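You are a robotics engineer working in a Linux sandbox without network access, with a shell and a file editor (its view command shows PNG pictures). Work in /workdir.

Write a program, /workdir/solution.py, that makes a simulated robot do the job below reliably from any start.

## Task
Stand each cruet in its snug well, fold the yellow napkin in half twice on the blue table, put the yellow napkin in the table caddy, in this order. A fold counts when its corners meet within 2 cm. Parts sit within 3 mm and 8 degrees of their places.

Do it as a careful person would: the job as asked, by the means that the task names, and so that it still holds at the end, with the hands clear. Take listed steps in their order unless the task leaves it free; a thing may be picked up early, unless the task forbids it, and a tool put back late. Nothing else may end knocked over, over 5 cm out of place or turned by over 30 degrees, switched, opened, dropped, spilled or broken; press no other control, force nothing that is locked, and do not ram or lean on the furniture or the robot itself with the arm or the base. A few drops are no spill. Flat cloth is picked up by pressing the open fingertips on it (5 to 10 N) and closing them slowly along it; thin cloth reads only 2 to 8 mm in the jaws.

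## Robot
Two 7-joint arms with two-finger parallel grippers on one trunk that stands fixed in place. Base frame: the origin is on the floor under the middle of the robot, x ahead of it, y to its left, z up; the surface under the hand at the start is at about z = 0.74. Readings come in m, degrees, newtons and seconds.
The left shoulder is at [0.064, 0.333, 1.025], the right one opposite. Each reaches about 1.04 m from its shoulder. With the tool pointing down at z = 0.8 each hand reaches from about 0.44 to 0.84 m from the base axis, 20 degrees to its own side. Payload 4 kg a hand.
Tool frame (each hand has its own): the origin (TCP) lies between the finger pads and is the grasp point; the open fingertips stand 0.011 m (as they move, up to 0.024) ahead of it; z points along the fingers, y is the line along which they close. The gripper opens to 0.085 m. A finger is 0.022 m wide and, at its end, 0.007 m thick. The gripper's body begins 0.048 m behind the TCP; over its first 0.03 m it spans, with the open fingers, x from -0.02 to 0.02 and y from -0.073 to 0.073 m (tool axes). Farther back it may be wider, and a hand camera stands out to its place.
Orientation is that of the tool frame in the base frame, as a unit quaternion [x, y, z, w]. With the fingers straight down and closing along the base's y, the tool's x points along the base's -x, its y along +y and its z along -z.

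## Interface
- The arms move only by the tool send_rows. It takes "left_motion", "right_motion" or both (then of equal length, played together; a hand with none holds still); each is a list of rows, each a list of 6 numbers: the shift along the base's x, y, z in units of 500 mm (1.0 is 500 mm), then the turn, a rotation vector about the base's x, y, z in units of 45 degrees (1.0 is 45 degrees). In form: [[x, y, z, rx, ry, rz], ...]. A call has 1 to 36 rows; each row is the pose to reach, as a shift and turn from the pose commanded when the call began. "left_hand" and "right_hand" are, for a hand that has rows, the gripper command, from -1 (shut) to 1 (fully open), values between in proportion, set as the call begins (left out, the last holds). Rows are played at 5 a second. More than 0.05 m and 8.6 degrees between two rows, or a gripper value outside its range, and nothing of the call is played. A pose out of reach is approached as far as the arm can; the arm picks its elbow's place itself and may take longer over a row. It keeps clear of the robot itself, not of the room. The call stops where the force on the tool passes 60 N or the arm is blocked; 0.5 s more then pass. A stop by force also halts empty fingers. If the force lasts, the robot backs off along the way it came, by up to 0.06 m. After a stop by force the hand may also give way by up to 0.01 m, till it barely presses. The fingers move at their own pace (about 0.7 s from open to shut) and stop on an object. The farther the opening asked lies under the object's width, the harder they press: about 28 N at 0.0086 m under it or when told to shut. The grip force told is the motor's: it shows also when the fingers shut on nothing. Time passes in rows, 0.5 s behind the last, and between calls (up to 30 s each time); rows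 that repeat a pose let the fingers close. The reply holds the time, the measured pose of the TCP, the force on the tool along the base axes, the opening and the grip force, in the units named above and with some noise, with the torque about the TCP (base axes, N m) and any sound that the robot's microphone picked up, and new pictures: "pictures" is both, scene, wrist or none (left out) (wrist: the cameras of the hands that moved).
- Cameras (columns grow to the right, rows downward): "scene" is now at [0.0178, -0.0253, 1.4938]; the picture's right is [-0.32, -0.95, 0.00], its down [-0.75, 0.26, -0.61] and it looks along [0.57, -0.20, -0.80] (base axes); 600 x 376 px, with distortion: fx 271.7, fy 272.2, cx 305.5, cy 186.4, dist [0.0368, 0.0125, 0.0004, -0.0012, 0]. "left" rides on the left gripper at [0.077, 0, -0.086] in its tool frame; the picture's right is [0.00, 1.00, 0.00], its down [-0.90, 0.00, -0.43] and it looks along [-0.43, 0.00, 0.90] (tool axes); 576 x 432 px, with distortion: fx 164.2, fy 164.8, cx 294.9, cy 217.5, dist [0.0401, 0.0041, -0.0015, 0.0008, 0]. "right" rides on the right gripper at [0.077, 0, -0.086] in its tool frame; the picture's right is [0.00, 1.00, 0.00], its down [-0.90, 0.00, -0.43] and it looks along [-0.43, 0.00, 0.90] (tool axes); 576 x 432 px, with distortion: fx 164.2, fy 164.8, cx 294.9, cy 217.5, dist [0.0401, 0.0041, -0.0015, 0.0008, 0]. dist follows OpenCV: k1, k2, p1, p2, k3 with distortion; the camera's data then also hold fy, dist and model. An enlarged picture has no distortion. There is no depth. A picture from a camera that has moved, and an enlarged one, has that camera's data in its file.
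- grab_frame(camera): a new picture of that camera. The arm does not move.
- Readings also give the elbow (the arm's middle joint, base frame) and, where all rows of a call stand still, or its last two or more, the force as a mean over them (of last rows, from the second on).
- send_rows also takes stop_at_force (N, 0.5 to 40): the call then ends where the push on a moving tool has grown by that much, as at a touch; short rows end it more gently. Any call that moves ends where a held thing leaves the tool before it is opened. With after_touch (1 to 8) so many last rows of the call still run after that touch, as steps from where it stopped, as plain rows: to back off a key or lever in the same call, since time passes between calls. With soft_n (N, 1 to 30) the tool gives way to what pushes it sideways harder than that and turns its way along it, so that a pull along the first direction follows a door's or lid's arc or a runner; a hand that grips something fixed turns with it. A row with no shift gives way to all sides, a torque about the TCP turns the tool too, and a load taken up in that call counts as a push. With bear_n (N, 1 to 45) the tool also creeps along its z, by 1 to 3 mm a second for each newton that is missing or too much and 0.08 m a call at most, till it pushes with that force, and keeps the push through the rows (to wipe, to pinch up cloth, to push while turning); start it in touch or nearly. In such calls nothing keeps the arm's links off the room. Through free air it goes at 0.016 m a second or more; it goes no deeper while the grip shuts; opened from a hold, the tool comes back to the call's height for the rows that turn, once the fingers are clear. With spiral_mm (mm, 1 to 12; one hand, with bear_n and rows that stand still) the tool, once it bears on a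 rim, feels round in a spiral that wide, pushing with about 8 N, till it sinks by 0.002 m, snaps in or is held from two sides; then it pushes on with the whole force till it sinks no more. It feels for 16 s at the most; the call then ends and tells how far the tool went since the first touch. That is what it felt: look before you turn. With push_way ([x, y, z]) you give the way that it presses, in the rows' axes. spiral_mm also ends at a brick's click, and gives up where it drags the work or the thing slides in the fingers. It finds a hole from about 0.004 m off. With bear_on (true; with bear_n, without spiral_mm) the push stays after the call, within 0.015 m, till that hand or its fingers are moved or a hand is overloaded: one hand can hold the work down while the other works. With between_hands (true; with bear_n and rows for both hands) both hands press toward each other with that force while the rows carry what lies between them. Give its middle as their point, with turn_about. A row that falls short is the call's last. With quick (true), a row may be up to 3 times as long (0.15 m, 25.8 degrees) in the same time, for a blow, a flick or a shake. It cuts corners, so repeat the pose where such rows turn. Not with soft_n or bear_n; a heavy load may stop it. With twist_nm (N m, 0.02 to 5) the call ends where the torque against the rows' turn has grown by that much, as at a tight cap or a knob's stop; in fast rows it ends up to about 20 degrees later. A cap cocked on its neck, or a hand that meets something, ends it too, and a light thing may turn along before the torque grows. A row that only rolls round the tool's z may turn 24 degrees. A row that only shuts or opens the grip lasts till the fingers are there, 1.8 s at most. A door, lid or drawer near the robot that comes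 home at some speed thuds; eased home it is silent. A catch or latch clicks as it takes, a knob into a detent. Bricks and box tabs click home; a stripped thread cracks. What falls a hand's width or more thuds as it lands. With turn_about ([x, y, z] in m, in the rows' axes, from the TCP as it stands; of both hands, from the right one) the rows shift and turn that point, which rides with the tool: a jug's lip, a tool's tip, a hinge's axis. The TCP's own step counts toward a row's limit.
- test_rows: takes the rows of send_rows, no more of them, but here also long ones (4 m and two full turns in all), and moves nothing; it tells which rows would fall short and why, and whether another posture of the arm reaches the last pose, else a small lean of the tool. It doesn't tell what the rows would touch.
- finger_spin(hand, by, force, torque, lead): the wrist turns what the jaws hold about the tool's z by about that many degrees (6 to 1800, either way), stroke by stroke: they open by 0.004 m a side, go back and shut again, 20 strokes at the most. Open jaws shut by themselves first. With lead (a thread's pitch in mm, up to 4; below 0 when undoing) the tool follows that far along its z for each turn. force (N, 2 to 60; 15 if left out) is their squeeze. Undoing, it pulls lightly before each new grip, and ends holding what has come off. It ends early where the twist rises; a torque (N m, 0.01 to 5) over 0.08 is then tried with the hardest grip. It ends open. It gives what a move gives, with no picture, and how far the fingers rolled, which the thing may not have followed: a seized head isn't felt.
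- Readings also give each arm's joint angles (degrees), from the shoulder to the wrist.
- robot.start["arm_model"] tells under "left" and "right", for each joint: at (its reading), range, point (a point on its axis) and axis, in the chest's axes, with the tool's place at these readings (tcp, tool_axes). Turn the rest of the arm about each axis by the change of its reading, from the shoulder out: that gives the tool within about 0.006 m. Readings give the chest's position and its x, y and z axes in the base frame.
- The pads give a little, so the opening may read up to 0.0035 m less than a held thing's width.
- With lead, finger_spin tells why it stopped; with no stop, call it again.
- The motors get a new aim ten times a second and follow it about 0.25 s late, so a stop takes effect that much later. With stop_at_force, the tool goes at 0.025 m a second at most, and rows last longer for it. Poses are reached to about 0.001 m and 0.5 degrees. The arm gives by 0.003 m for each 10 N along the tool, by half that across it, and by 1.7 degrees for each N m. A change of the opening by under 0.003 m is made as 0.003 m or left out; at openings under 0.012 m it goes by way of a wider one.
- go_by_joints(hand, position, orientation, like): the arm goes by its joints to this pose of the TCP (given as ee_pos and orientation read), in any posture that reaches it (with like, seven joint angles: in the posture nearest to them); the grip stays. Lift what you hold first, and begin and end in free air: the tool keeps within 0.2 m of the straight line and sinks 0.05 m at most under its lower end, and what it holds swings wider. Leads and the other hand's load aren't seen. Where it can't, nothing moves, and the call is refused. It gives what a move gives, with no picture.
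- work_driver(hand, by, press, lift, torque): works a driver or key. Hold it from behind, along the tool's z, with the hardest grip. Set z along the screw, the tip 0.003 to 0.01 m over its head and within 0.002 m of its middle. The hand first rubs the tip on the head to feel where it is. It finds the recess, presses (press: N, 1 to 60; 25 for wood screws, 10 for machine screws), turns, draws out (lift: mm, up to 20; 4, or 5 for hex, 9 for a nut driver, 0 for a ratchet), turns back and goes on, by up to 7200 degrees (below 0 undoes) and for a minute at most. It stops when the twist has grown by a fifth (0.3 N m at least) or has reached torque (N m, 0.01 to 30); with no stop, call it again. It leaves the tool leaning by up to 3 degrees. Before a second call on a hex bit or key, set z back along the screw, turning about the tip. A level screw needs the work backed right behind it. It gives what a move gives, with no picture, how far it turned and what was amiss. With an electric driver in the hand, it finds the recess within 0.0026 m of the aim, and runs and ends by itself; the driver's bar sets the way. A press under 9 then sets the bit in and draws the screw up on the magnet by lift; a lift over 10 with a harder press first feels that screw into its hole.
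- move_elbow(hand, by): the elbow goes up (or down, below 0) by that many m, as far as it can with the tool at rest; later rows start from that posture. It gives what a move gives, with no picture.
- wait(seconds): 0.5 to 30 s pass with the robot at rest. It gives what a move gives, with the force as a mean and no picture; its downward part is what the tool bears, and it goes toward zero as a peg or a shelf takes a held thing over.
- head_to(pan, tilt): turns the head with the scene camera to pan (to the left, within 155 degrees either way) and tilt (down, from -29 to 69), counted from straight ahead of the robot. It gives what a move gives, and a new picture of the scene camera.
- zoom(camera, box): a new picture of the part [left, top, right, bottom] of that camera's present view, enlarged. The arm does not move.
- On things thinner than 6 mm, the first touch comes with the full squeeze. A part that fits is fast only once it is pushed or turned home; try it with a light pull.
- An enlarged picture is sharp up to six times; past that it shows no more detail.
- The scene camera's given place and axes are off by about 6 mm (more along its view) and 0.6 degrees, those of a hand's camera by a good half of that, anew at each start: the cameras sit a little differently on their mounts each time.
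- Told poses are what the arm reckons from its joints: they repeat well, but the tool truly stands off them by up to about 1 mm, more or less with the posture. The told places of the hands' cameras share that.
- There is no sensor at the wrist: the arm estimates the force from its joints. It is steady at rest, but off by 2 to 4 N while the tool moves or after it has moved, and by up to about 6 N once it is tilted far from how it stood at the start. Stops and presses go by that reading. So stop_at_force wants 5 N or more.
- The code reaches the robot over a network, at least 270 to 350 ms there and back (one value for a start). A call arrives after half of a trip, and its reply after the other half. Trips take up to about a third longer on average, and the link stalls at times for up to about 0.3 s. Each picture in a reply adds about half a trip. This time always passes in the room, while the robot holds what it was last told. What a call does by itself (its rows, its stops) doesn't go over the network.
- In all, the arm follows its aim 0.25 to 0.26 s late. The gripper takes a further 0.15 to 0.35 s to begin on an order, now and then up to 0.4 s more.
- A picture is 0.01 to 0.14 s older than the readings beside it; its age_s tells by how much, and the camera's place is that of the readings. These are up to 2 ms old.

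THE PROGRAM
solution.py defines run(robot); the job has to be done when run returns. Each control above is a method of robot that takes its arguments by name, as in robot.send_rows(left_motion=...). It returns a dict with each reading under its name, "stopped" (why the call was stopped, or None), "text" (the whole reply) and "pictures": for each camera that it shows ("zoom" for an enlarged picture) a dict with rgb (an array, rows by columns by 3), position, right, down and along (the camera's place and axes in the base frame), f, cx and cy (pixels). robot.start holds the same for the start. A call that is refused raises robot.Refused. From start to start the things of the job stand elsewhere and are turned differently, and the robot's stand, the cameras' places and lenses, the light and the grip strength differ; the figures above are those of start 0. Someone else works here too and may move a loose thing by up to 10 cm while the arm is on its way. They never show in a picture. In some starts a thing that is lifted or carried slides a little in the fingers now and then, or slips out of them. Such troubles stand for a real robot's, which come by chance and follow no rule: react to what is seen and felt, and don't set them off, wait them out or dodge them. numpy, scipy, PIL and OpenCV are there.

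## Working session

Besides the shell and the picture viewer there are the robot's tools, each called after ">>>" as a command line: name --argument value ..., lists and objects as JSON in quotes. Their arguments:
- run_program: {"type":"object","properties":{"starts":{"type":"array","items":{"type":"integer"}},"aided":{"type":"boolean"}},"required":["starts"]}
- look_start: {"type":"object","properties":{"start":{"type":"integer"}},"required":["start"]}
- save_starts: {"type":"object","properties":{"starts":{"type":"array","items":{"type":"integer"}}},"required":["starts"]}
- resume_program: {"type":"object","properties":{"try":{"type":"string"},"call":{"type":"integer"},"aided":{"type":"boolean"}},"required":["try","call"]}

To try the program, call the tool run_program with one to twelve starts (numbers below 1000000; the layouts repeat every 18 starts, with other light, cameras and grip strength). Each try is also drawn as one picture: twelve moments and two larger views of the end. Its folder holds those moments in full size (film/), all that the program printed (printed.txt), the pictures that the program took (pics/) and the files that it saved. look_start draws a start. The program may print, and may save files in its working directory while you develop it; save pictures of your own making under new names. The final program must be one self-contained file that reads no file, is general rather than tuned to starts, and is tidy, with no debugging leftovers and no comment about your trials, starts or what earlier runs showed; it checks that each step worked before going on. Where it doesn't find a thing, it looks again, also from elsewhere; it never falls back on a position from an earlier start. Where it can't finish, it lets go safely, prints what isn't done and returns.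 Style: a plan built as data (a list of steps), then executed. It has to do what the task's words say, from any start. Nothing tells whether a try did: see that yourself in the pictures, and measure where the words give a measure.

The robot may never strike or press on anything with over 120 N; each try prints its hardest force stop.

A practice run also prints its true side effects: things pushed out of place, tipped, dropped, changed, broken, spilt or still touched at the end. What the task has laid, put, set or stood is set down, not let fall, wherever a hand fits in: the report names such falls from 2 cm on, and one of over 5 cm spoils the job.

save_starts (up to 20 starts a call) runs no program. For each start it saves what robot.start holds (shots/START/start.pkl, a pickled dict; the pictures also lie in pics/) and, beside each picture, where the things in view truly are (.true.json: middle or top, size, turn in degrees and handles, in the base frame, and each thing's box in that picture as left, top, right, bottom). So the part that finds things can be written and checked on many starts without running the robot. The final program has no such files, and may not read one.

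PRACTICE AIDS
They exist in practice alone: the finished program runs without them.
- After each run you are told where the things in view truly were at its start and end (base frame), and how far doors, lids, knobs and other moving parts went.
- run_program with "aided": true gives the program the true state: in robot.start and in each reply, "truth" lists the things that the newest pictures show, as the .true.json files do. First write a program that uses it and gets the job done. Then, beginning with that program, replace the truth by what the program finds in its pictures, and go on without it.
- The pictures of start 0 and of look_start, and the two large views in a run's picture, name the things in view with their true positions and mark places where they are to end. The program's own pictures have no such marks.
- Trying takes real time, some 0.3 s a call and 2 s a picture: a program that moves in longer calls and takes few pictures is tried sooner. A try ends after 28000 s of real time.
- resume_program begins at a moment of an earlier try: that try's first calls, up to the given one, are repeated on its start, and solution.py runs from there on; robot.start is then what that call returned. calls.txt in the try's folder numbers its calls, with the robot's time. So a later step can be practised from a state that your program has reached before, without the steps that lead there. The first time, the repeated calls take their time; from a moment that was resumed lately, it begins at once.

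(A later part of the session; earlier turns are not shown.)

```bash
cd /workdir && cat src/sight.py
```

```text
# ---------------------------------------------------------------- edges

def tones(view):
    """The picture on a square-root scale, where edges in light and in shade weigh alike."""
    return cv2.GaussianBlur(np.sqrt(view.rgb.astype(np.float32) + 8), (0, 0), 0.9)


def find_edges(view, image, points, normals, span):
    """Search along each normal for an edge: any change of colour, or in one channel a darkening.

    Returns the pixels found, the normals in the picture scaled to metres, and which are clear.
    """
    steps = np.linspace(-span, span, 41)
    lines = view.pixels(points[:, None] + normals[:, None] * steps[:, None])
    across = (lines[:, -1] - lines[:, 0]) / (2 * span)
    slope = np.gradient(sample(image, lines), axis=1)
    slope = (norm(slope) if slope.ndim == 3 else -slope) / (norm(across)[:, None] * (steps[1] - steps[0]))
    slope = ndimage.gaussian_filter1d(slope, 1.0, axis=1)
    best = (slope * (1 - 0.5 * (steps / span) ** 2)).argmax(1)
    rows = np.arange(len(points))
    clear = view.inside(lines).all(1) & (slope[rows, best] > 0.12) & (best > 1) & (best < len(steps) - 2)
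    tangent = view.pixels(points + 1e-4 * np.cross(normals, unit(points - view.origin))) - view.pixels(points)
    square = unit(tangent[:, ::-1] * [1, -1])
    return lines[rows, best], square * norm(points - view.origin)[:, None] / view.focal, clear


def settle(misses, start, expected, spread):
    """Robust least squares on edge distances, with the result expected within `spread`."""
    def weighted(x):
        d = misses(x) / 0.0004
        return np.r_[d / (1 + d * d / 2) ** 0.35, (x - expected) / spread]
    return least_squares(weighted, start, x_scale=spread, max_nfev=25).x


# ---------------------------------------------------------------- the cruets

# `clarity` is the score of a good match for the cruet, and `well` its place along the caddy's row of wells.
Cruet = namedtuple("Cruet", "name diameter height necked colour clarity well")
CRUETS = (Cruet("herb", 0.021, 0.060, False, (62, 95, 45), 0.85, 0.1225),
          Cruet("pepper", 0.026, 0.066, False, (55, 44, 35), 0.9, 0.085),
          Cruet("salt", 0.031, 0.072, False, (190, 175, 160), 1.1, 0.0425),
          Cruet("mustard", 0.036, 0.060, False, (125, 66, 33), 1.0, -0.005),
          Cruet("vinegar", 0.041, 0.095, True, (115, 40, 35), 0.95, -0.0575),
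          Cruet("oil", 0.046, 0.105, True, (190, 138, 38), 0.95, -0.115))
STEEL, CORK = (185, 183, 182), (210, 155, 95)


class Stance(namedtuple("Stance", "foot axis")):
    """The middle of a cruet's foot, and the direction from there to its top."""

    def point(self, height):
        return self.foot + self.axis * height

    def upright(self):
        return self.axis[2] > 0.7

    def reversed(self, height):
        return Stance(self.point(height), -self.axis)


def profile(cruet):
    """Radius and height of the corners of a cruet's side, from the foot up."""
    r, h = cruet.diameter / 2, cruet.height
    neck, cap = [(r, h - 0.052), (0.008, h - 0.030), (0.008, h - 0.004), (0.0045, h)], [(r, h - 0.005), (0.003, h)]
    return np.array([(0, 0), (r, 0), *(neck if cruet.necked else cap), (0, h)])


def outline(cruet, stance, eye, spacing=0.003):
    """Points on the edges of a cruet as seen from `eye`, with normals square to the line of sight."""
    to_eye = eye - stance.foot
    rise = to_eye @ stance.axis
    ahead = unit(to_eye - rise * stance.axis + 1e-9)
    aside, away = np.cross(stance.axis, ahead), to_eye @ ahead
    corners = profile(cruet)
    faces = unit(np.diff(corners, axis=0)[:, ::-1] * [1, -1])
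    marks = []
    for low, high, (out, up) in zip(corners[1:-2], corners[2:-1], faces[1:-1]):
        for r, h in np.linspace(low, high, int(norm(high - low) / spacing) + 2)[1:-1]:
            cosine = (r - up / out * (rise - h)) / max(away, 1e-6)
            if abs(cosine) < 1:
                marks += [(r, h, side * np.arccos(cosine), out, up) for side in (1, -1)]
    for i, ((r, h), below, above) in enumerate(zip(corners[1:-1], faces[:-1], faces[1:])):
        if below[0] * above[1] - below[1] * above[0] <= 0:
            continue
        for angle in np.linspace(-np.pi, np.pi, int(2 * np.pi * r / spacing), endpoint=False):
            sight = np.array([away * np.cos(angle) - r, rise - h])
            cap_rim = i == 1 and not cruet.necked and above @ sight > 0
            if cap_rim or (below @ sight) * (above @ sight) < 0:
                marks.append((r, h, angle, *unit(sight[::-1] * [1, -1])))
    r, h, angle, out, up = np.array(marks).T[..., None]
    radial = np.cos(angle) * ahead + np.sin(angle) * aside
    return stance.foot + r * radial + h * stance.axis, out * radial + up * stance.axis


def edge_field(view):
    """Edge direction as a doubled angle, its length near 1 on clear edges and near 0 elsewhere."""
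    image = tones(view)
    dx, dy = (cv2.Sobel(image, -1, *order, scale=1 / 8) for order in ((1, 0), (0, 1)))
    xx, yy, xy = (cv2.GaussianBlur((a * b).sum(-1), (0, 0), 0.8) for a, b in ((dx, dx), (dy, dy), (dx, dy)))
    return np.dstack([xx - yy, 2 * xy]) / (xx + yy + 0.3 ** 2)[..., None]


def outline_scores(view, field, cruet, stance, shifts):
    """How well the outline lies on edges of the picture, for each shift of the cruet."""
    points, normals = outline(cruet, stance, view.origin, 0.005)
    along = view.pixels(points + 1e-4 * np.cross(normals, unit(points - view.origin))) - view.pixels(points)
    angle = 2 * np.arctan2(along[:, 0], -along[:, 1])
    pixels = view.pixels(points + shifts[:, None])
    agree = (sample(field, pixels) * np.stack([np.cos(angle), np.sin(angle)], -1)).sum(-1)
    return np.where(view.inside(pixels), agree, 0).mean(1)


def likeness(rgb, colour):
    """1 where a colour is met, falling toward 0 with a different tint or a very different brightness."""
    seen, wanted = rgb.astype(float) + 8, np.array(colour) + 8.0
    tint = seen / seen.sum(-1, keepdims=True) - wanted / wanted.sum()
    return np.exp(-(norm(tint) / 0.09) ** 2 - (np.log(seen.max(-1) / wanted.max()) / 0.8) ** 2)


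def facing_side(view, stance, angles):
    """Directions square to a cruet's axis, at these angles from the one toward the camera."""
    to_eye = view.origin - stance.foot
    ahead = unit(to_eye - (to_eye @ stance.axis) * stance.axis + 1e-9)
    return Rotation.from_rotvec(np.radians(angles)[:, None] * stance.axis).apply(ahead)


def side_colours(view, cruet, stance, heights):
    """The colours across the side of a cruet that faces the camera, a row for each height."""
    view, around = view.coarse(stance.foot, 0.0008), facing_side(view, stance, np.linspace(-50, 50, 7))
    points = stance.point(heights[:, None, None]) + around * cruet.diameter / 2
    return sample(view.rgb, view.pixels(points)).astype(float)


def cap_contrast(views, cruet, stance):
    """How sharply a steel cap stands out from the body below it."""
    heights = cruet.height - np.array([0.007, 0.009, 0.017, 0.019])
    rows = [np.sqrt(side_colours(view, cruet, stance, heights) + 8) for view in views]
    return np.mean([np.median(norm(row[:2].mean(0) - row[2:].mean(0))) for row in rows])


def wrong_colour(views, cruet, stance):
    """Whether a match looks like one of the napkin's rolled folds, which have the outline of a cruet."""
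    heights = np.linspace(0.012, cruet.height - (0.045 if cruet.necked else 0.017), 12)
    rgb = np.array([side_colours(view, cruet, stance, heights) for view in views])
    if cruet.name in ("herb", "oil"):
        return likeness(rgb, cruet.colour).mean() < 0.06
    green, blue = (rgb[..., 1] + 8) / (rgb[..., 0] + 8), (rgb[..., 2] + 8) / (rgb[..., 0] + 8)
    return np.mean((green > 0.8) & (green - blue > 0.25)) > 0.13


def colour_scores(view, cruet, stance, shifts):
    """How well body and stopper show their colours, for each shift of the cruet."""
    around, r, h = facing_side(view, stance, [-35, 0, 35]), cruet.diameter / 2, cruet.height
    body = [(r, 0.03), (0.7 * r, h - 0.042)] if cruet.necked else [(r, 0.015), (r, 0.033)]
    stopper = [(0.007, h - 0.004)] if cruet.necked else [(0.8 * r, h - 0.004)]
    scores = []
    for marks, colour in ((body, cruet.colour), (stopper, CORK if cruet.necked else STEEL)):
        points = np.vstack([stance.foot + around * out + stance.axis * up for out, up in marks])
        pixels = view.pixels(points + shifts[:, None])
        scores.append((likeness(sample(view.rgb, pixels), colour) * view.inside(pixels)).mean(1))
    return 0.6 * scores[0] + 0.4 * scores[1]


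def match_scores(views, fields, cruet, stance, shifts):
    outlines = [outline_scores(view, field, cruet, stance, shifts) for view, field in zip(views, fields)]
    return np.mean(outlines, 0) + 0.5 * np.mean([colour_scores(view, cruet, stance, shifts) for view in views], 0)


def match_score(views, cruet, stance):
    views = [view.coarse(stance.foot, 0.0009) for view in views]
    return match_scores(views, [edge_field(view) for view in views], cruet, stance, np.zeros((1, 3)))[0]


def spot_cruet(views, cruet, chart, z, axes=(UP,), count=4):
    """The best matches on the chart for a cruet with its foot at height z, as (score, stance)."""
    views = [view.coarse(at_height(chart.xy.mean((0, 1)), z), 0.0009) for view in views]
    fields, block, matches = [edge_field(view) for view in views], int(0.07 / chart.cell), []
    bare = np.all([blueness(chart.draw(view, z + 0.02)[0]) > 0.1 for view in views], 0)
    for axis in axes:
        scores = np.zeros(bare.shape)
        for i, j in np.ndindex(*(-(-np.array(bare.shape) // block))):
            part = np.s_[i * block:(i + 1) * block, j * block:(j + 1) * block]
            if bare[part].all():
                continue
            middle = chart.xy[part].mean((0, 1))
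            shifts = np.pad((chart.xy[part] - middle).reshape(-1, 2), ((0, 0), (0, 1)))
            stance = Stance(at_height(middle, z), axis)
            scores[part] = match_scores(views, fields, cruet, stance, shifts).reshape(scores[part].shape)
        peaks = np.argwhere((scores == ndimage.maximum_filter(scores, int(0.02 / chart.cell))) & (scores > 0.3))
        matches += [(scores[tuple(index)], Stance(chart.place(index, z), axis)) for index in peaks]
    return sorted(matches, key=lambda match: -match[0])[:count]


def fit_cruet(views, cruet, stance, shift_spread, lean_spread, spans=(0.003, 0.002, 0.001)):
    """Move a cruet's outline onto the edges in the views; returns its stance and the share matched."""
    views = [view.coarse(stance.foot, 0.0004) for view in views]
    images, pivot = [tones(view) for view in views], cruet.height / 2
    middle, sideways = stance.foot + stance.axis * pivot, np.linalg.svd(stance.axis[None])[2][1:]
    spread = np.r_[shift_spread, np.radians([lean_spread, lean_spread])]

    def carried(x, points):
        return middle + x[:3] + Rotation.from_rotvec(x[3:] @ sideways).apply(points - middle)

    def stance_at(x):
        foot, above = carried(x, np.array([stance.foot, stance.foot + stance.axis]))
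        return Stance(foot, above - foot)

    x = np.zeros(5)
    for span in spans:
        found, total = [], 0
        for view, image in zip(views, images):
            points, normals = outline(cruet, stance_at(x), view.origin, 0.002)
            pixels, squares, clear = find_edges(view, image, points, normals, span)
            rest = middle + Rotation.from_rotvec(-x[3:] @ sideways).apply(points - middle - x[:3])
            found.append((view, rest[clear], pixels[clear], squares[clear]))
            total += len(points)

        def misses(x):
            return np.concatenate([((view.pixels(carried(x, rest)) - pixels) * squares).sum(1)
                                   for view, rest, pixels, squares in found if len(rest)] + [[1.0]])
        x = settle(misses, x, np.zeros(5), spread)
    return stance_at(x), float(np.sum(np.abs(misses(x)) < 0.0005)) / total


# ---------------------------------------------------------------- the caddy

CADDY_SIDE, CADDY_TOP, CADDY_FLOOR = 0.30, 0.767, 0.747
WELL_ROW, WELL_LIP = 0.114, 0.0053
BAY_ACROSS, BAY_SIZE = -0.034, np.array([0.286, 0.22])


class Caddy(namedtuple("Caddy", "x y yaw")):
    """The caddy's middle, and the direction of its row of wells from the widest to the narrowest."""

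    def point(self, along, across, z):
        along, across = np.asarray(along, float)[..., None], np.asarray(across, float)[..., None]
        return np.array([self.x, self.y, z]) + along * heading(self.yaw) + across * heading(self.yaw + 90)

    def well(self, cruet):
        return self.point(cruet.well, WELL_ROW, CADDY_FLOOR)

    def walls(self):
        """The rim and the strip with the wells as upright cylinders: rows of x, y, radius and height of the top."""
        run, side = np.linspace(-0.147, 0.147, 60), np.full(60, 0.147)
        lines = ((run, side), (run, -side), (side, run), (-side, run), (run, 0 * run + 0.08))
        posts = [(x, y, 0.004, CADDY_TOP) for line in lines for x, y, _ in self.point(*line, 0)]
        return np.array(posts + [(*self.well(c)[:2], c.diameter / 2 + WELL_LIP, CADDY_TOP) for c in CRUETS])

    def lips(self, cruets):
        """Points on the outer edge of the steel lips of these cruets' wells, with their normals."""
        normals = heading(np.arange(0, 360, 6))
        points = [at_height(self.well(c), CADDY_TOP) + normals * (c.diameter / 2 + WELL_LIP) for c in cruets]
        return np.vstack(points), np.tile(normals, (len(cruets), 1))


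class Chart:
    """A level grid over the table, rows along x and columns along y."""

    def __init__(self, low, high, cell):
        self.low, self.cell = np.array(low[:2], float), cell
        self.xy = np.stack(np.meshgrid(*(np.arange(a, b, cell) for a, b in zip(low[:2], high[:2])), indexing="ij"), -1)

    @classmethod
    def around(cls, point, radius, cell):
        return cls(np.array(point[:2]) - radius, np.array(point[:2]) + radius, cell)

    def draw(self, view, z, image=None):
        """The picture laid on the plane at height z, and where it has anything to show."""
        pixels = view.pixels(np.dstack([self.xy, np.full(self.xy.shape[:2], z)]))
        return sample(view.rgb if image is None else image, pixels), view.inside(pixels)

    def place(self, index, z):
        return at_height(self.low + np.array(index) * self.cell, z)


def disc(radius):
    size = 2 * int(round(radius)) + 1
    return cv2.getStructuringElement(cv2.MORPH_ELLIPSE, (size, size))


def largest(mask, weights=None):
    labels, count = ndimage.label(mask)
    sizes = np.bincount(labels.ravel(), None if weights is None else weights.ravel())[1:]
    return labels == 1 + sizes.argmax() if count else mask


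def grown(mask, radius):
    return cv2.dilate(mask.astype(np.uint8), disc(radius)) > 0


def blueness(rgb):
    """Above 0 on the table top, well below 0 on wood, cork and the napkin's yellow."""
    rgb = rgb.astype(np.float32)
    return (rgb[..., 2] - rgb[..., 0]) / (rgb[..., 2] + rgb[..., 0] + 20)


def steel(view):
    return tones(view).min(-1)


def correlate(image, kernel):
    return cv2.filter2D(image.astype(np.float32), -1, kernel / np.abs(kernel).sum(), borderType=cv2.BORDER_CONSTANT)


def spot_caddy(view, chart, yaws):
    """The best match for a wooden square on blue with a row of steel rings along one side."""
    rgb, seen = chart.draw(view, CADDY_TOP)
    wood = np.clip(-blueness(rgb) * 6, -1, 1) * seen
    bright = chart.draw(view, CADDY_TOP, steel(view))[0]
    thin = np.clip(bright - cv2.GaussianBlur(bright, (0, 0), 0.004 / chart.cell), -2, 2) * seen
    cells = int(0.24 / chart.cell)
    offsets = np.stack(np.mgrid[-cells:cells + 1, -cells:cells + 1], -1) * chart.cell
    best = (-np.inf, None)
    for yaw in yaws:
        along, across = offsets @ heading(yaw)[:2], offsets @ heading(yaw + 90)[:2]
        edge = np.maximum(np.abs(along), np.abs(across)) - CADDY_SIDE / 2
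        square = np.where(np.abs(edge) < 0.015, -np.sign(edge), 0)
        rings = sum(np.exp(-((np.hypot(along - c.well, across - WELL_ROW) - c.diameter / 2 - 0.003) / 0.002) ** 2)
                    for c in CRUETS)
        score = correlate(wood, square) + correlate(thin, rings)
        index = np.unravel_index(score.argmax(), score.shape)
        best = max(best, (score[index], Caddy(*chart.place(index, 0)[:2], float(yaw))))
    return best[1], best[0]


def fit_caddy(views, caddy, cruets, with_camera=False, spans=(0.004, 0.0025, 0.0015, 0.001)):
    """Move the wells' lips onto their edges in the views, if asked together with the camera's error.

    Returns the caddy, that error and the share of the edges matched in the worst view.
    """
    images = [steel(view) for view in views]
    start = x = np.r_[caddy, np.zeros(6)]
    spread = np.r_[0.01, 0.01, 3.0, np.array([0.002] * 3 + [0.003] * 3) * (1 if with_camera else 1e-4)]
    for span in spans:
        points, normals = Caddy(*x[:3]).lips(cruets)
        found = [find_edges(view.corrected(x[3:]), image, points, normals, span) for view, image in zip(views, images)]

        def by_view(x):
            lips = Caddy(*x[:3]).lips(cruets)[0]
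            return [((view.corrected(x[3:]).pixels(lips) - pixels) * squares).sum(1)[clear]
                    for view, (pixels, squares, clear) in zip(views, found)]
        x = settle(lambda x: np.concatenate(by_view(x)), x, start, spread)
    shares = [np.sum(np.abs(d) < 0.0005) / max(view.inside(view.pixels(points)).sum(), 40)
              for view, d in zip(views, by_view(x))]
    return Caddy(*x[:3]), x[3:], float(min(shares))


def spot_table(view):
    """The corners of the blue rectangle at the height of the table, the two near ones first; or None."""
    chart = Chart((0.1, -1.3), (1.5, 1.3), 0.005)
    rgb, seen = chart.draw(view, TABLE_Z)
    blue = np.where(seen, ndimage.median_filter(blueness(rgb), 3), 0)
    blue = ndimage.binary_opening(blue > max(0.05, 0.5 * np.percentile(blue, 96)), iterations=2)
    points = chart.xy[blue & largest(grown(blue, 0.045 / chart.cell), blue.astype(float))]
    if len(points) * chart.cell ** 2 < 0.15:
        return None
    steps, edges = np.arange(0, 1.5, 0.002), []
    for yaw in np.arange(-40, 40, 0.5):
        before, at, behind = np.searchsorted(np.sort(points @ toward(yaw)), steps + np.c_[[-0.015, 0, 0.015]])
        rise = behind - 3 * at + 2 * before
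        edges.append((rise.max(), yaw, steps[rise.argmax()]))
    _, yaw, near = max(edges)
    axes = toward(yaw + np.array([0, 90]))
    (_, right), (far, left) = np.percentile(points[points @ axes[0] > near] @ axes.T, (0.1, 99.9), 0)
    return np.float32([(near, left), (near, right), (far, right), (far, left)] @ axes)
```

```bash
cd /workdir && cat src/seen.py src/main.py src/dev.py; cat lib.py; cat src/x13.py src/x14.py src/x11.py
```

```text
# ---------------------------------------------------------------- the table's edge and the napkin

SIDE = 0.34
INWARD = np.array([1.0, 0.0])


class Edge(namedtuple("Edge", "x y yaw")):
    """The table's near edge. A place is a pair: inward from the edge, and along it to the left."""

    def point(self, place, height=0.0):
        return np.array([self.x, self.y, TABLE_Z + height]) + np.asarray(place) @ heading(self.yaw + np.array([0, 90]))

    def place(self, point):
        return (point[..., :2] - [self.x, self.y]) @ toward(self.yaw + np.array([0, 90])).T

    def chart(self, middle, cell=0.001):
        """A chart whose cells are places, reaching a little beyond the edge."""
        chart = Chart((-0.06, middle - 0.4), (0.5, middle + 0.4), cell)
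        chart.places, chart.xy = chart.xy, self.point(chart.xy)[..., :2]
        return chart


def side_of(corners):
    """The middle of the side from the left to the right corner, and the angle of its inward normal."""
    return corners.mean(0), angle_of(corners[0] - corners[1]) - 90


def near_edge(table):
    angle = side_of(table[:2])[1]
    return Edge(*toward(angle) * (table[0] @ toward(angle)), angle)


def fit_edge(view, edge, middle):
    """The straight line at which the blue ends, near a guess of it; None if too little of it shows."""
    chart = edge.chart(middle)
    rgb, seen = (part[:108] for part in chart.draw(view, TABLE_Z))
    blue = cv2.GaussianBlur(rgb.astype(np.float32), (0, 0), 1.0) @ np.float32([-1, 0, 1])
    if not seen[-1].any():
        return None
    blue = blue > 0.5 * np.percentile(blue[-1][seen[-1]], 85)
    first = ndimage.minimum_filter1d(blue, 9, axis=0, origin=-4).argmax(0)
    columns = np.flatnonzero((first > 3) & seen[first - 4, np.arange(len(first))])
    inward, along = chart.places[first[columns], columns].T
    lines = [(start, slope) for start in np.arange(-0.04, 0.04, 0.001) for slope in np.arange(-0.06, 0.061, 0.004)]
    on_line = max((np.abs(inward - start - slope * (along - middle)) < 0.0012 for start, slope in lines), key=np.sum)
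    if on_line.sum() < 120:
        return None
    slope, start = np.polyfit(along[on_line], inward[on_line] - chart.cell / 2, 1)
    return Edge(*edge.point((start, 0))[:2], edge.yaw - np.degrees(np.arctan(slope)))


def napkin_mask(rgb, seen, on_table, cell):
    """Where a chart shows the napkin, whose colours lie between its own white and its yellow, and where its white.

    The floor can have such colours too, so beyond the edge only that counts which continues the napkin's checks.
    """
    rgb = cv2.GaussianBlur(rgb.astype(np.float32), (0, 0), 0.7) + 6
    green, blue = rgb[..., 1] / rgb[..., 0], rgb[..., 2] / rgb[..., 0]
    yellow = seen & (green > 0.72) & (green - blue > 0.25)
    pale = seen & on_table & (np.abs(green - 1) < 0.14) & (np.abs(blue - green) < 0.16) & (rgb[..., 0] > 70)
    checks = largest(grown(yellow & on_table, 0.012 / cell) & grown(pale, 0.012 / cell))
    if (checks & pale).sum() * cell ** 2 < 0.001:
        return np.zeros_like(seen), pale
    tone = rgb / np.median(rgb[checks & pale], 0)
    green, blue = tone[..., 1] / tone[..., 0], tone[..., 2] / tone[..., 0]
    redder = np.interp(blue, (0.25, 1.0), (0.82, 1.0)) - green
    cloth = seen & (redder < 0.07) & (blue < 1.22) & (tone[..., 0] > np.where(on_table, 0.15, 0.72))
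    cloth = cv2.morphologyEx(cloth.astype(np.uint8), cv2.MORPH_OPEN, disc(0.003 / cell)) > 0
    mask = largest(cloth & on_table & grown(pale, 0.018 / cell), (checks & yellow).astype(float))
    crossing = mask[on_table[:, 0].argmax() + 2]
    mask = largest(mask | cloth & ~on_table & crossing & grown(yellow & cloth & crossing, 0.02 / cell))
    mask = ndimage.binary_fill_holes(cv2.morphologyEx(mask.astype(np.uint8), cv2.MORPH_CLOSE, disc(0.012 / cell)))
    return mask, mask & checks & (tone[..., 0] > 0.8) & (blue > 0.88)


class Napkin:
    """The napkin as a picture shows it from above, in places from the table's edge."""

    def __init__(self, view, edge, middle, height=0.002, depth=1.0):
        self.chart = chart = edge.chart(middle)
        self.rgb, self.seen = chart.draw(view, TABLE_Z + height)
        inward = chart.places[..., 0]
        self.mask, self.white = napkin_mask(self.rgb, self.seen & (inward < depth), inward > 0.002, chart.cell)
        self.area = self.mask.sum() * chart.cell ** 2
        DEV.napkin(self)  #dbg
        if self.area < 0.006:
            raise Failure("the napkin is not in sight")
        contours, _ = cv2.findContours(self.mask.astype(np.uint8), cv2.RETR_EXTERNAL, cv2.CHAIN_APPROX_NONE)
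        contour = max(contours, key=len)
        self.outline = chart.places[contour[:, 0, 1], contour[:, 0, 0]]
        self.middle = chart.places[self.mask].mean(0)
        _, size, angle = cv2.minAreaRect(self.outline.astype(np.float32))
        self.length, self.width = max(size), min(size)
        self.angle = angle if size[0] > size[1] else angle - 90

    def tip(self, angle):
        return self.outline[(self.outline @ toward(angle)).argmax()]

    def corner(self, angle):
        """The corner that points toward `angle`, where straight lines through its two sides cross."""
        tip = self.tip(angle)
        around, normals, offsets = self.outline - tip, [], []
        for side in (90, -90):
            points = around[(norm(around) > 0.01) & (norm(around) < 0.06) & (around @ toward(angle + side) > 0)]
            if len(points) < 10:
                return tip
            dx, dy, x, y = cv2.fitLine(np.float32(points * 1000), cv2.DIST_HUBER, 1.0, 0.01, 0.01).ravel()
            normals.append((-dy, dx))
            offsets.append((y * dx - x * dy) / 1000)
        crossing = np.linalg.lstsq(normals, offsets, rcond=None)[0]
        return tip + crossing if norm(crossing) < 0.02 else tip

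    def near_corners(self):
        """The left and the right end of the side that faces the robot."""
        square = (self.angle + 45) % 90 - 45
        return np.array([self.corner(square + 135), self.corner(square - 135)])

    def lean(self):
        """By how many degrees the left and right sides lean to the left of square with the near side."""
        middle, angle = side_of(self.near_corners())
        depth, aside = toward(angle + np.array([0, 90])) @ (self.outline - middle).T
        sides = [(depth > 0.02) & (depth < 0.22) & (side * aside > 0.1) for side in (1, -1)]
        slopes = [np.polyfit(depth[side], aside[side], 1)[0] for side in sides if side.sum() > 20]
        return float(np.degrees(np.arctan(np.mean(slopes)))) if slopes else 0.0

    def near_side(self, along):
        """How far inward the napkin begins, over a finger's width at this place along the edge."""
        columns = (np.abs(self.chart.places[0, :, 1] - along) < 0.01) & self.mask.any(0)
        return float(np.median(self.chart.places[self.mask[:, columns].argmax(0), 0, 0])) if columns.any() else 1.0

    def room(self):
        """From where to where along the edge the table is bare around the napkin, over the napkin's side."""
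        inward, along = self.chart.places[..., 0], self.chart.places[0, :, 1]
        taken = self.seen & (blueness(self.rgb) < 0) & (inward > 0.01) & (inward < SIDE + 0.02)
        taken &= ~grown(self.mask, 5)
        taken = along[cv2.morphologyEx(taken.astype(np.uint8), cv2.MORPH_OPEN, disc(5)).any(0)]
        taken = taken[np.abs(taken - self.middle[1]) > 0.08]
        return taken[taken < self.middle[1]].max(initial=along[0]), taken[taken > self.middle[1]].min(initial=along[-1])


# ---------------------------------------------------------------- the plan

Step = namedtuple("Step", "goal action arguments attempts")


def build_plan():
    return [
        Step("find the blue table", find_table, (), 2),
        Step("find the caddy and its wells", measure_wells, (), 3),
        Step("find the cruets", find_cruets, (), 2),
        *(Step(f"stand cruet {number} of {len(CRUETS)} in its well", stand_cruets, (number,), 8)
          for number in range(1, len(CRUETS) + 1)),
        Step("find the napkin", find_napkin, (), 3),
        Step("fold the napkin in half", fold_once, (), 5),
        Step("check the first fold", check_fold, (FIRST_FOLD,), 2),
        Step("turn the folded napkin", turn_strip, (), 3),
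        Step("fold the napkin in half again", fold_again, (), 4),
        Step("check the second fold", check_fold, (SECOND_FOLD,), 2),
        Step("put the napkin in the caddy", put_in_caddy, (), 4),
        Step("check the napkin in the caddy", check_caddy, (), 2),
        Step("take the hands away", park, HANDS, 2),
    ]


def let_go(job):
    """Set down whatever the hands hold, and lift them clear of the table."""
    if job.hold is not None:
        job.hold.lay_back()
    for set_down in (set_cruet_aside, put_cruet_down):
        if job.held is not None:
            attempt(job, "set the cruet down", set_down)
    if job.held is not None:
        raise Failure(f"the {job.held.cruet.name} cruet is still in the hand")
    rise(job, HANDS)


def attempt(job, goal, action, *arguments):
    """Try an action once; tells whether it worked, and prints what was amiss if not."""
    try:
        action(job, *arguments)
        return True
    except (Failure, job.rig.robot.Refused) as trouble:
        print(f"{goal}: {trouble}")
        DEV.log("R FAIL", goal, trouble)  #dbg
    except (ValueError, IndexError, cv2.error) as trouble:
        print(f"{goal}: a picture showed too little to work with ({trouble})")
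        import traceback; DEV.log("R FAIL", traceback.format_exc())  #dbg
    return False


def perform(job, step):
    """Try a step, each time with empty hands, until it works or its attempts are used up."""
    for _ in range(step.attempts):
        if attempt(job, step.goal, step.action, *step.arguments):
            return True
        if not any(attempt(job, "let go", let_go) for _ in range(2)):
            break
    return False


def run(robot):
    job, plan = Job(robot), build_plan()
    DEV.truth(robot.start)  #dbg
    for index, step in enumerate(plan):
        if not perform(job, step):
            print("Not done: " + "; ".join(left.goal for left in plan[index:]))
            return
    print("Done: the cruets stand in their wells and the folded napkin lies in the caddy.")

import pickle, os, sys
np.set_printoptions(precision=4, suppress=True, linewidth=200)
class Dev:
    def __init__(s): s.f=None; s.T={}; s.n=0; s.tag=''; s.last=None
    def log(s,*a):
        if s.f is None: s.f=open('log.txt','w')
        print(*a,file=s.f,flush=True)
    def truth(s,r):
        for t in r.get('truth') or []:
            if 'centre' in t: s.T[t['name']]=t
    def off(s,c,st):
        t=s.T.get(c.name+' cruet')
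        return '' if t is None else f"err {((st.foot+st.axis*c.height/2-t['centre'])*1000).round(1)}"
    def called(s,rig,name,args,r):
        s.n+=1; s.truth(r)
        if name=='zoom':
            p=dict(r['pictures']['zoom']); p['rgb']=cv2.imencode('.png',p['rgb'][...,::-1])[1]
            pickle.dump(dict(pic=p,cam=args['camera'],tag=s.tag,err=rig.camera_errors[args['camera']].copy(),truth=r.get('truth'),
                state={k:v for k,v in rig.state.items() if k not in('pictures','text','truth','arm_model')}),open(f'v{s.n:03d}_{s.tag}.pkl','wb'))
            s.log(s.n,'zoom',args['camera'],s.tag); return
        hs=[h for h in HANDS if h+'_motion' in args or args.get('hand')==h]
        st=rig.state
        s.log(s.n,name,'t',st['time'],{k:v for k,v in args.items() if 'motion' not in k and k not in('position','orientation','like')},
              *[f"{h} {st[h+'_ee_pos']} F {st[h+'_contact_force']} gap {st[h+'_finger_gap']} q {[round(x) for x in st[h+'_joint angles']]}" for h in hs],'STOP '+r['stopped'] if r.get('stopped') else '')
        extra=[l for l in r.get('text','').split('\n') if l.strip() and not l.startswith(('left','right','time','chest','head','truth','stopped'))]
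        if extra: s.log('     ',' | '.join(extra)[:400])
DEV=Dev()
def load_view(f,corrected=True):
    d=pickle.load(open(f,'rb')); p=dict(d['pic']); p['rgb']=np.ascontiguousarray(cv2.imdecode(p['rgb'],1)[...,::-1])
    v=Rig.view_of(p); v=v.corrected(d['err']) if corrected else v
    v.d=d; return v
import re
def start_no(): return int(re.findall(r'start(\d+)', os.getcwd())[-1])
def mm(v): return (np.array(v) * 1000).round().astype(int).tolist()
def own(job):
    c = np.array(DEV.T['yellow napkin']['own_corners']); return np.c_[job.edge.place(c), c[:, 2] - 0.74]
def spread(c): return mm(max(norm(a - b) for a in c for b in c))
def _corners(job, c):
    if 'yellow napkin' not in DEV.T: return mm(c)
    return f"{mm(c)} true {mm(own(job))}"
def _snap(job, tag):
    if 'yellow napkin' not in DEV.T: return
    old = DEV.tag; DEV.tag = old + tag; job.rig.look('scene', job.edge.point((0.15, job.lane)), 0.3); DEV.tag = old; DEV.log('R', tag, mm(own(job)))
def _napkin(n):
    if not DEV.save: return
    im = np.ascontiguousarray(n.rgb[..., ::-1] * n.seen[..., None]); cv2.drawContours(im, cv2.findContours(n.mask.astype(np.uint8), 0, 1)[0], -1, (0, 0, 255), 1)
    im[60, ::4] = (0, 255, 0); cv2.imwrite(f'n{DEV.n:03d}_{DEV.tag}.jpg', im[::-1, ::-1])
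DEV.corners = _corners; DEV.snap = _snap; DEV.mm = mm; DEV.napkin = _napkin; DEV.save = 'start' in os.getcwd()
def _folded(job, n):
    t = ''
    if 'yellow napkin' in DEV.T:
        c = own(job); t = f"c1-c0 {mm(c[1] - c[0])} c2-c3 {mm(c[2] - c[3])}" + (f" c3-c0 {mm(c[3] - c[0])} spread {spread(c)}" if n.length < 0.3 else '')
    print('fold', mm([n.length, n.width]), t); DEV.log('R fold', mm([n.length, n.width]), t)
DEV.folded = _folded
DEV.options = {}

def _fallen(job, cruet, choice):
    if choice.pose is None: DEV.log('R choice', cruet.name, None); return
    p, r = choice.pose; z = r.apply(UP)
    DEV.log('R choice', cruet.name, 'held' if job.held else 'lying', 'room', mm([choice.room]), 'at', mm(p), 'yaw', round(yaw_of(r)), 'tilt', round(tilt_of(r.inv().apply(UP))), 'lean', round(np.degrees(np.arcsin(r.apply([0, 1, 0])[2]))),
            'stands at', round(tilt_of(job.held.stance.axis if job.held else r.inv().apply(job.stances[cruet].axis))), DEV.T.get(cruet.name + ' cruet'))
DEV.fallen = _fallen
def _slide(job, slide, turned, a, b):
    c, st, _ = job.held; p, r = job.rig.pose('right'); t = DEV.T.get(c.name + ' cruet')
    DEV.log('R slide', c.name, (slide * 1000).round(1), round(turned, 1), round(a, 2), round(b, 2), '' if t is None else f"true {((t['centre'] - p - r.apply(st.point(c.height / 2))) * 1000).round(1)} tilt {t['tilt']}")
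DEV.slide = _slide
DEV.drop = lambda job, way: None

def on_plane(self, pixels, z):
    """Where the rays through these pixels meet the level plane at height z."""
    x = (pixels - self.centre) / self.focal
    rays = np.concatenate([x, np.ones_like(x[..., :1])], -1) @ self.axes
    return self.origin + rays * (z - self.origin[2]) / rays[..., 2:]
View.on_plane = on_plane
import sys,glob,os
def load(*parts):
    g={}
    for p in parts: exec(compile(open(f'/workdir/src/{p}.py').read(),f'/workdir/src/{p}.py','exec'),g)
    g['DEV'].f=open(os.devnull,'w')
    sys._getframe(1).f_globals.update({k:v for k,v in g.items() if not k.startswith('__')})
    return g


def build_plan():
    return [Step("table", find_table, (), 2), Step("wells", measure_wells, (), 3), Step("find the cruets", find_cruets, (), 2),
        *(Step(f"stand cruet {number} of {len(CRUETS)} in its well", stand_cruets, (number,), 8) for number in range(1, len(CRUETS) + 1))]
_dropped = set()
def _drop(job, way):
    c = job.held.cruet; k = CRUETS.index(c)
    if c in _dropped or (start_no() + k) % 2: return
    _dropped.add(c); rng = np.random.default_rng(start_no() * 10 + k); rig = job.rig
    d = norm(way[-1][0] - way[0][0]); s = rng.uniform(0, 0.1) / d if rng.random() < 0.75 else rng.uniform(0, 0.7)
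    i = min(int(s * 39), 28); j = min(39, i + int(0.1 / d * 39))
    rig.move("right", way[0], way[i], step=0.035, hold=0)
    rig.move("right", way[j], step=0.035, hold=0, grip=c.diameter + 0.008); rig.grip("right", 0.0)
    DEV.log("R DROPPED", c.name, mm(way[i][0]))
    rig.call("wait", seconds=1.0); check_hold(job)
DEV.drop = _drop


def fake_seated(job):
    job.stances = {c: None for c in CRUETS}; job.seated = set(CRUETS)
def build_plan():
    return [Step("table", find_table, (), 2), Step("wells", measure_wells, (), 3), Step("fake", fake_seated, (), 1),
        Step("find the napkin", find_napkin, (), 3),
        Step("fold the napkin in half", fold_once, (), 4),
        Step("check the first fold", check_fold, (FIRST_FOLD,), 2),
        Step("turn the folded napkin", turn_strip, (), 3),
        Step("fold the napkin in half again", fold_again, (), 4),
        Step("check the second fold", check_fold, (SECOND_FOLD,), 2),
        Step("put the napkin in the caddy", put_in_caddy, (), 4),
        Step("check the napkin in the caddy", check_caddy, (), 2)]
```

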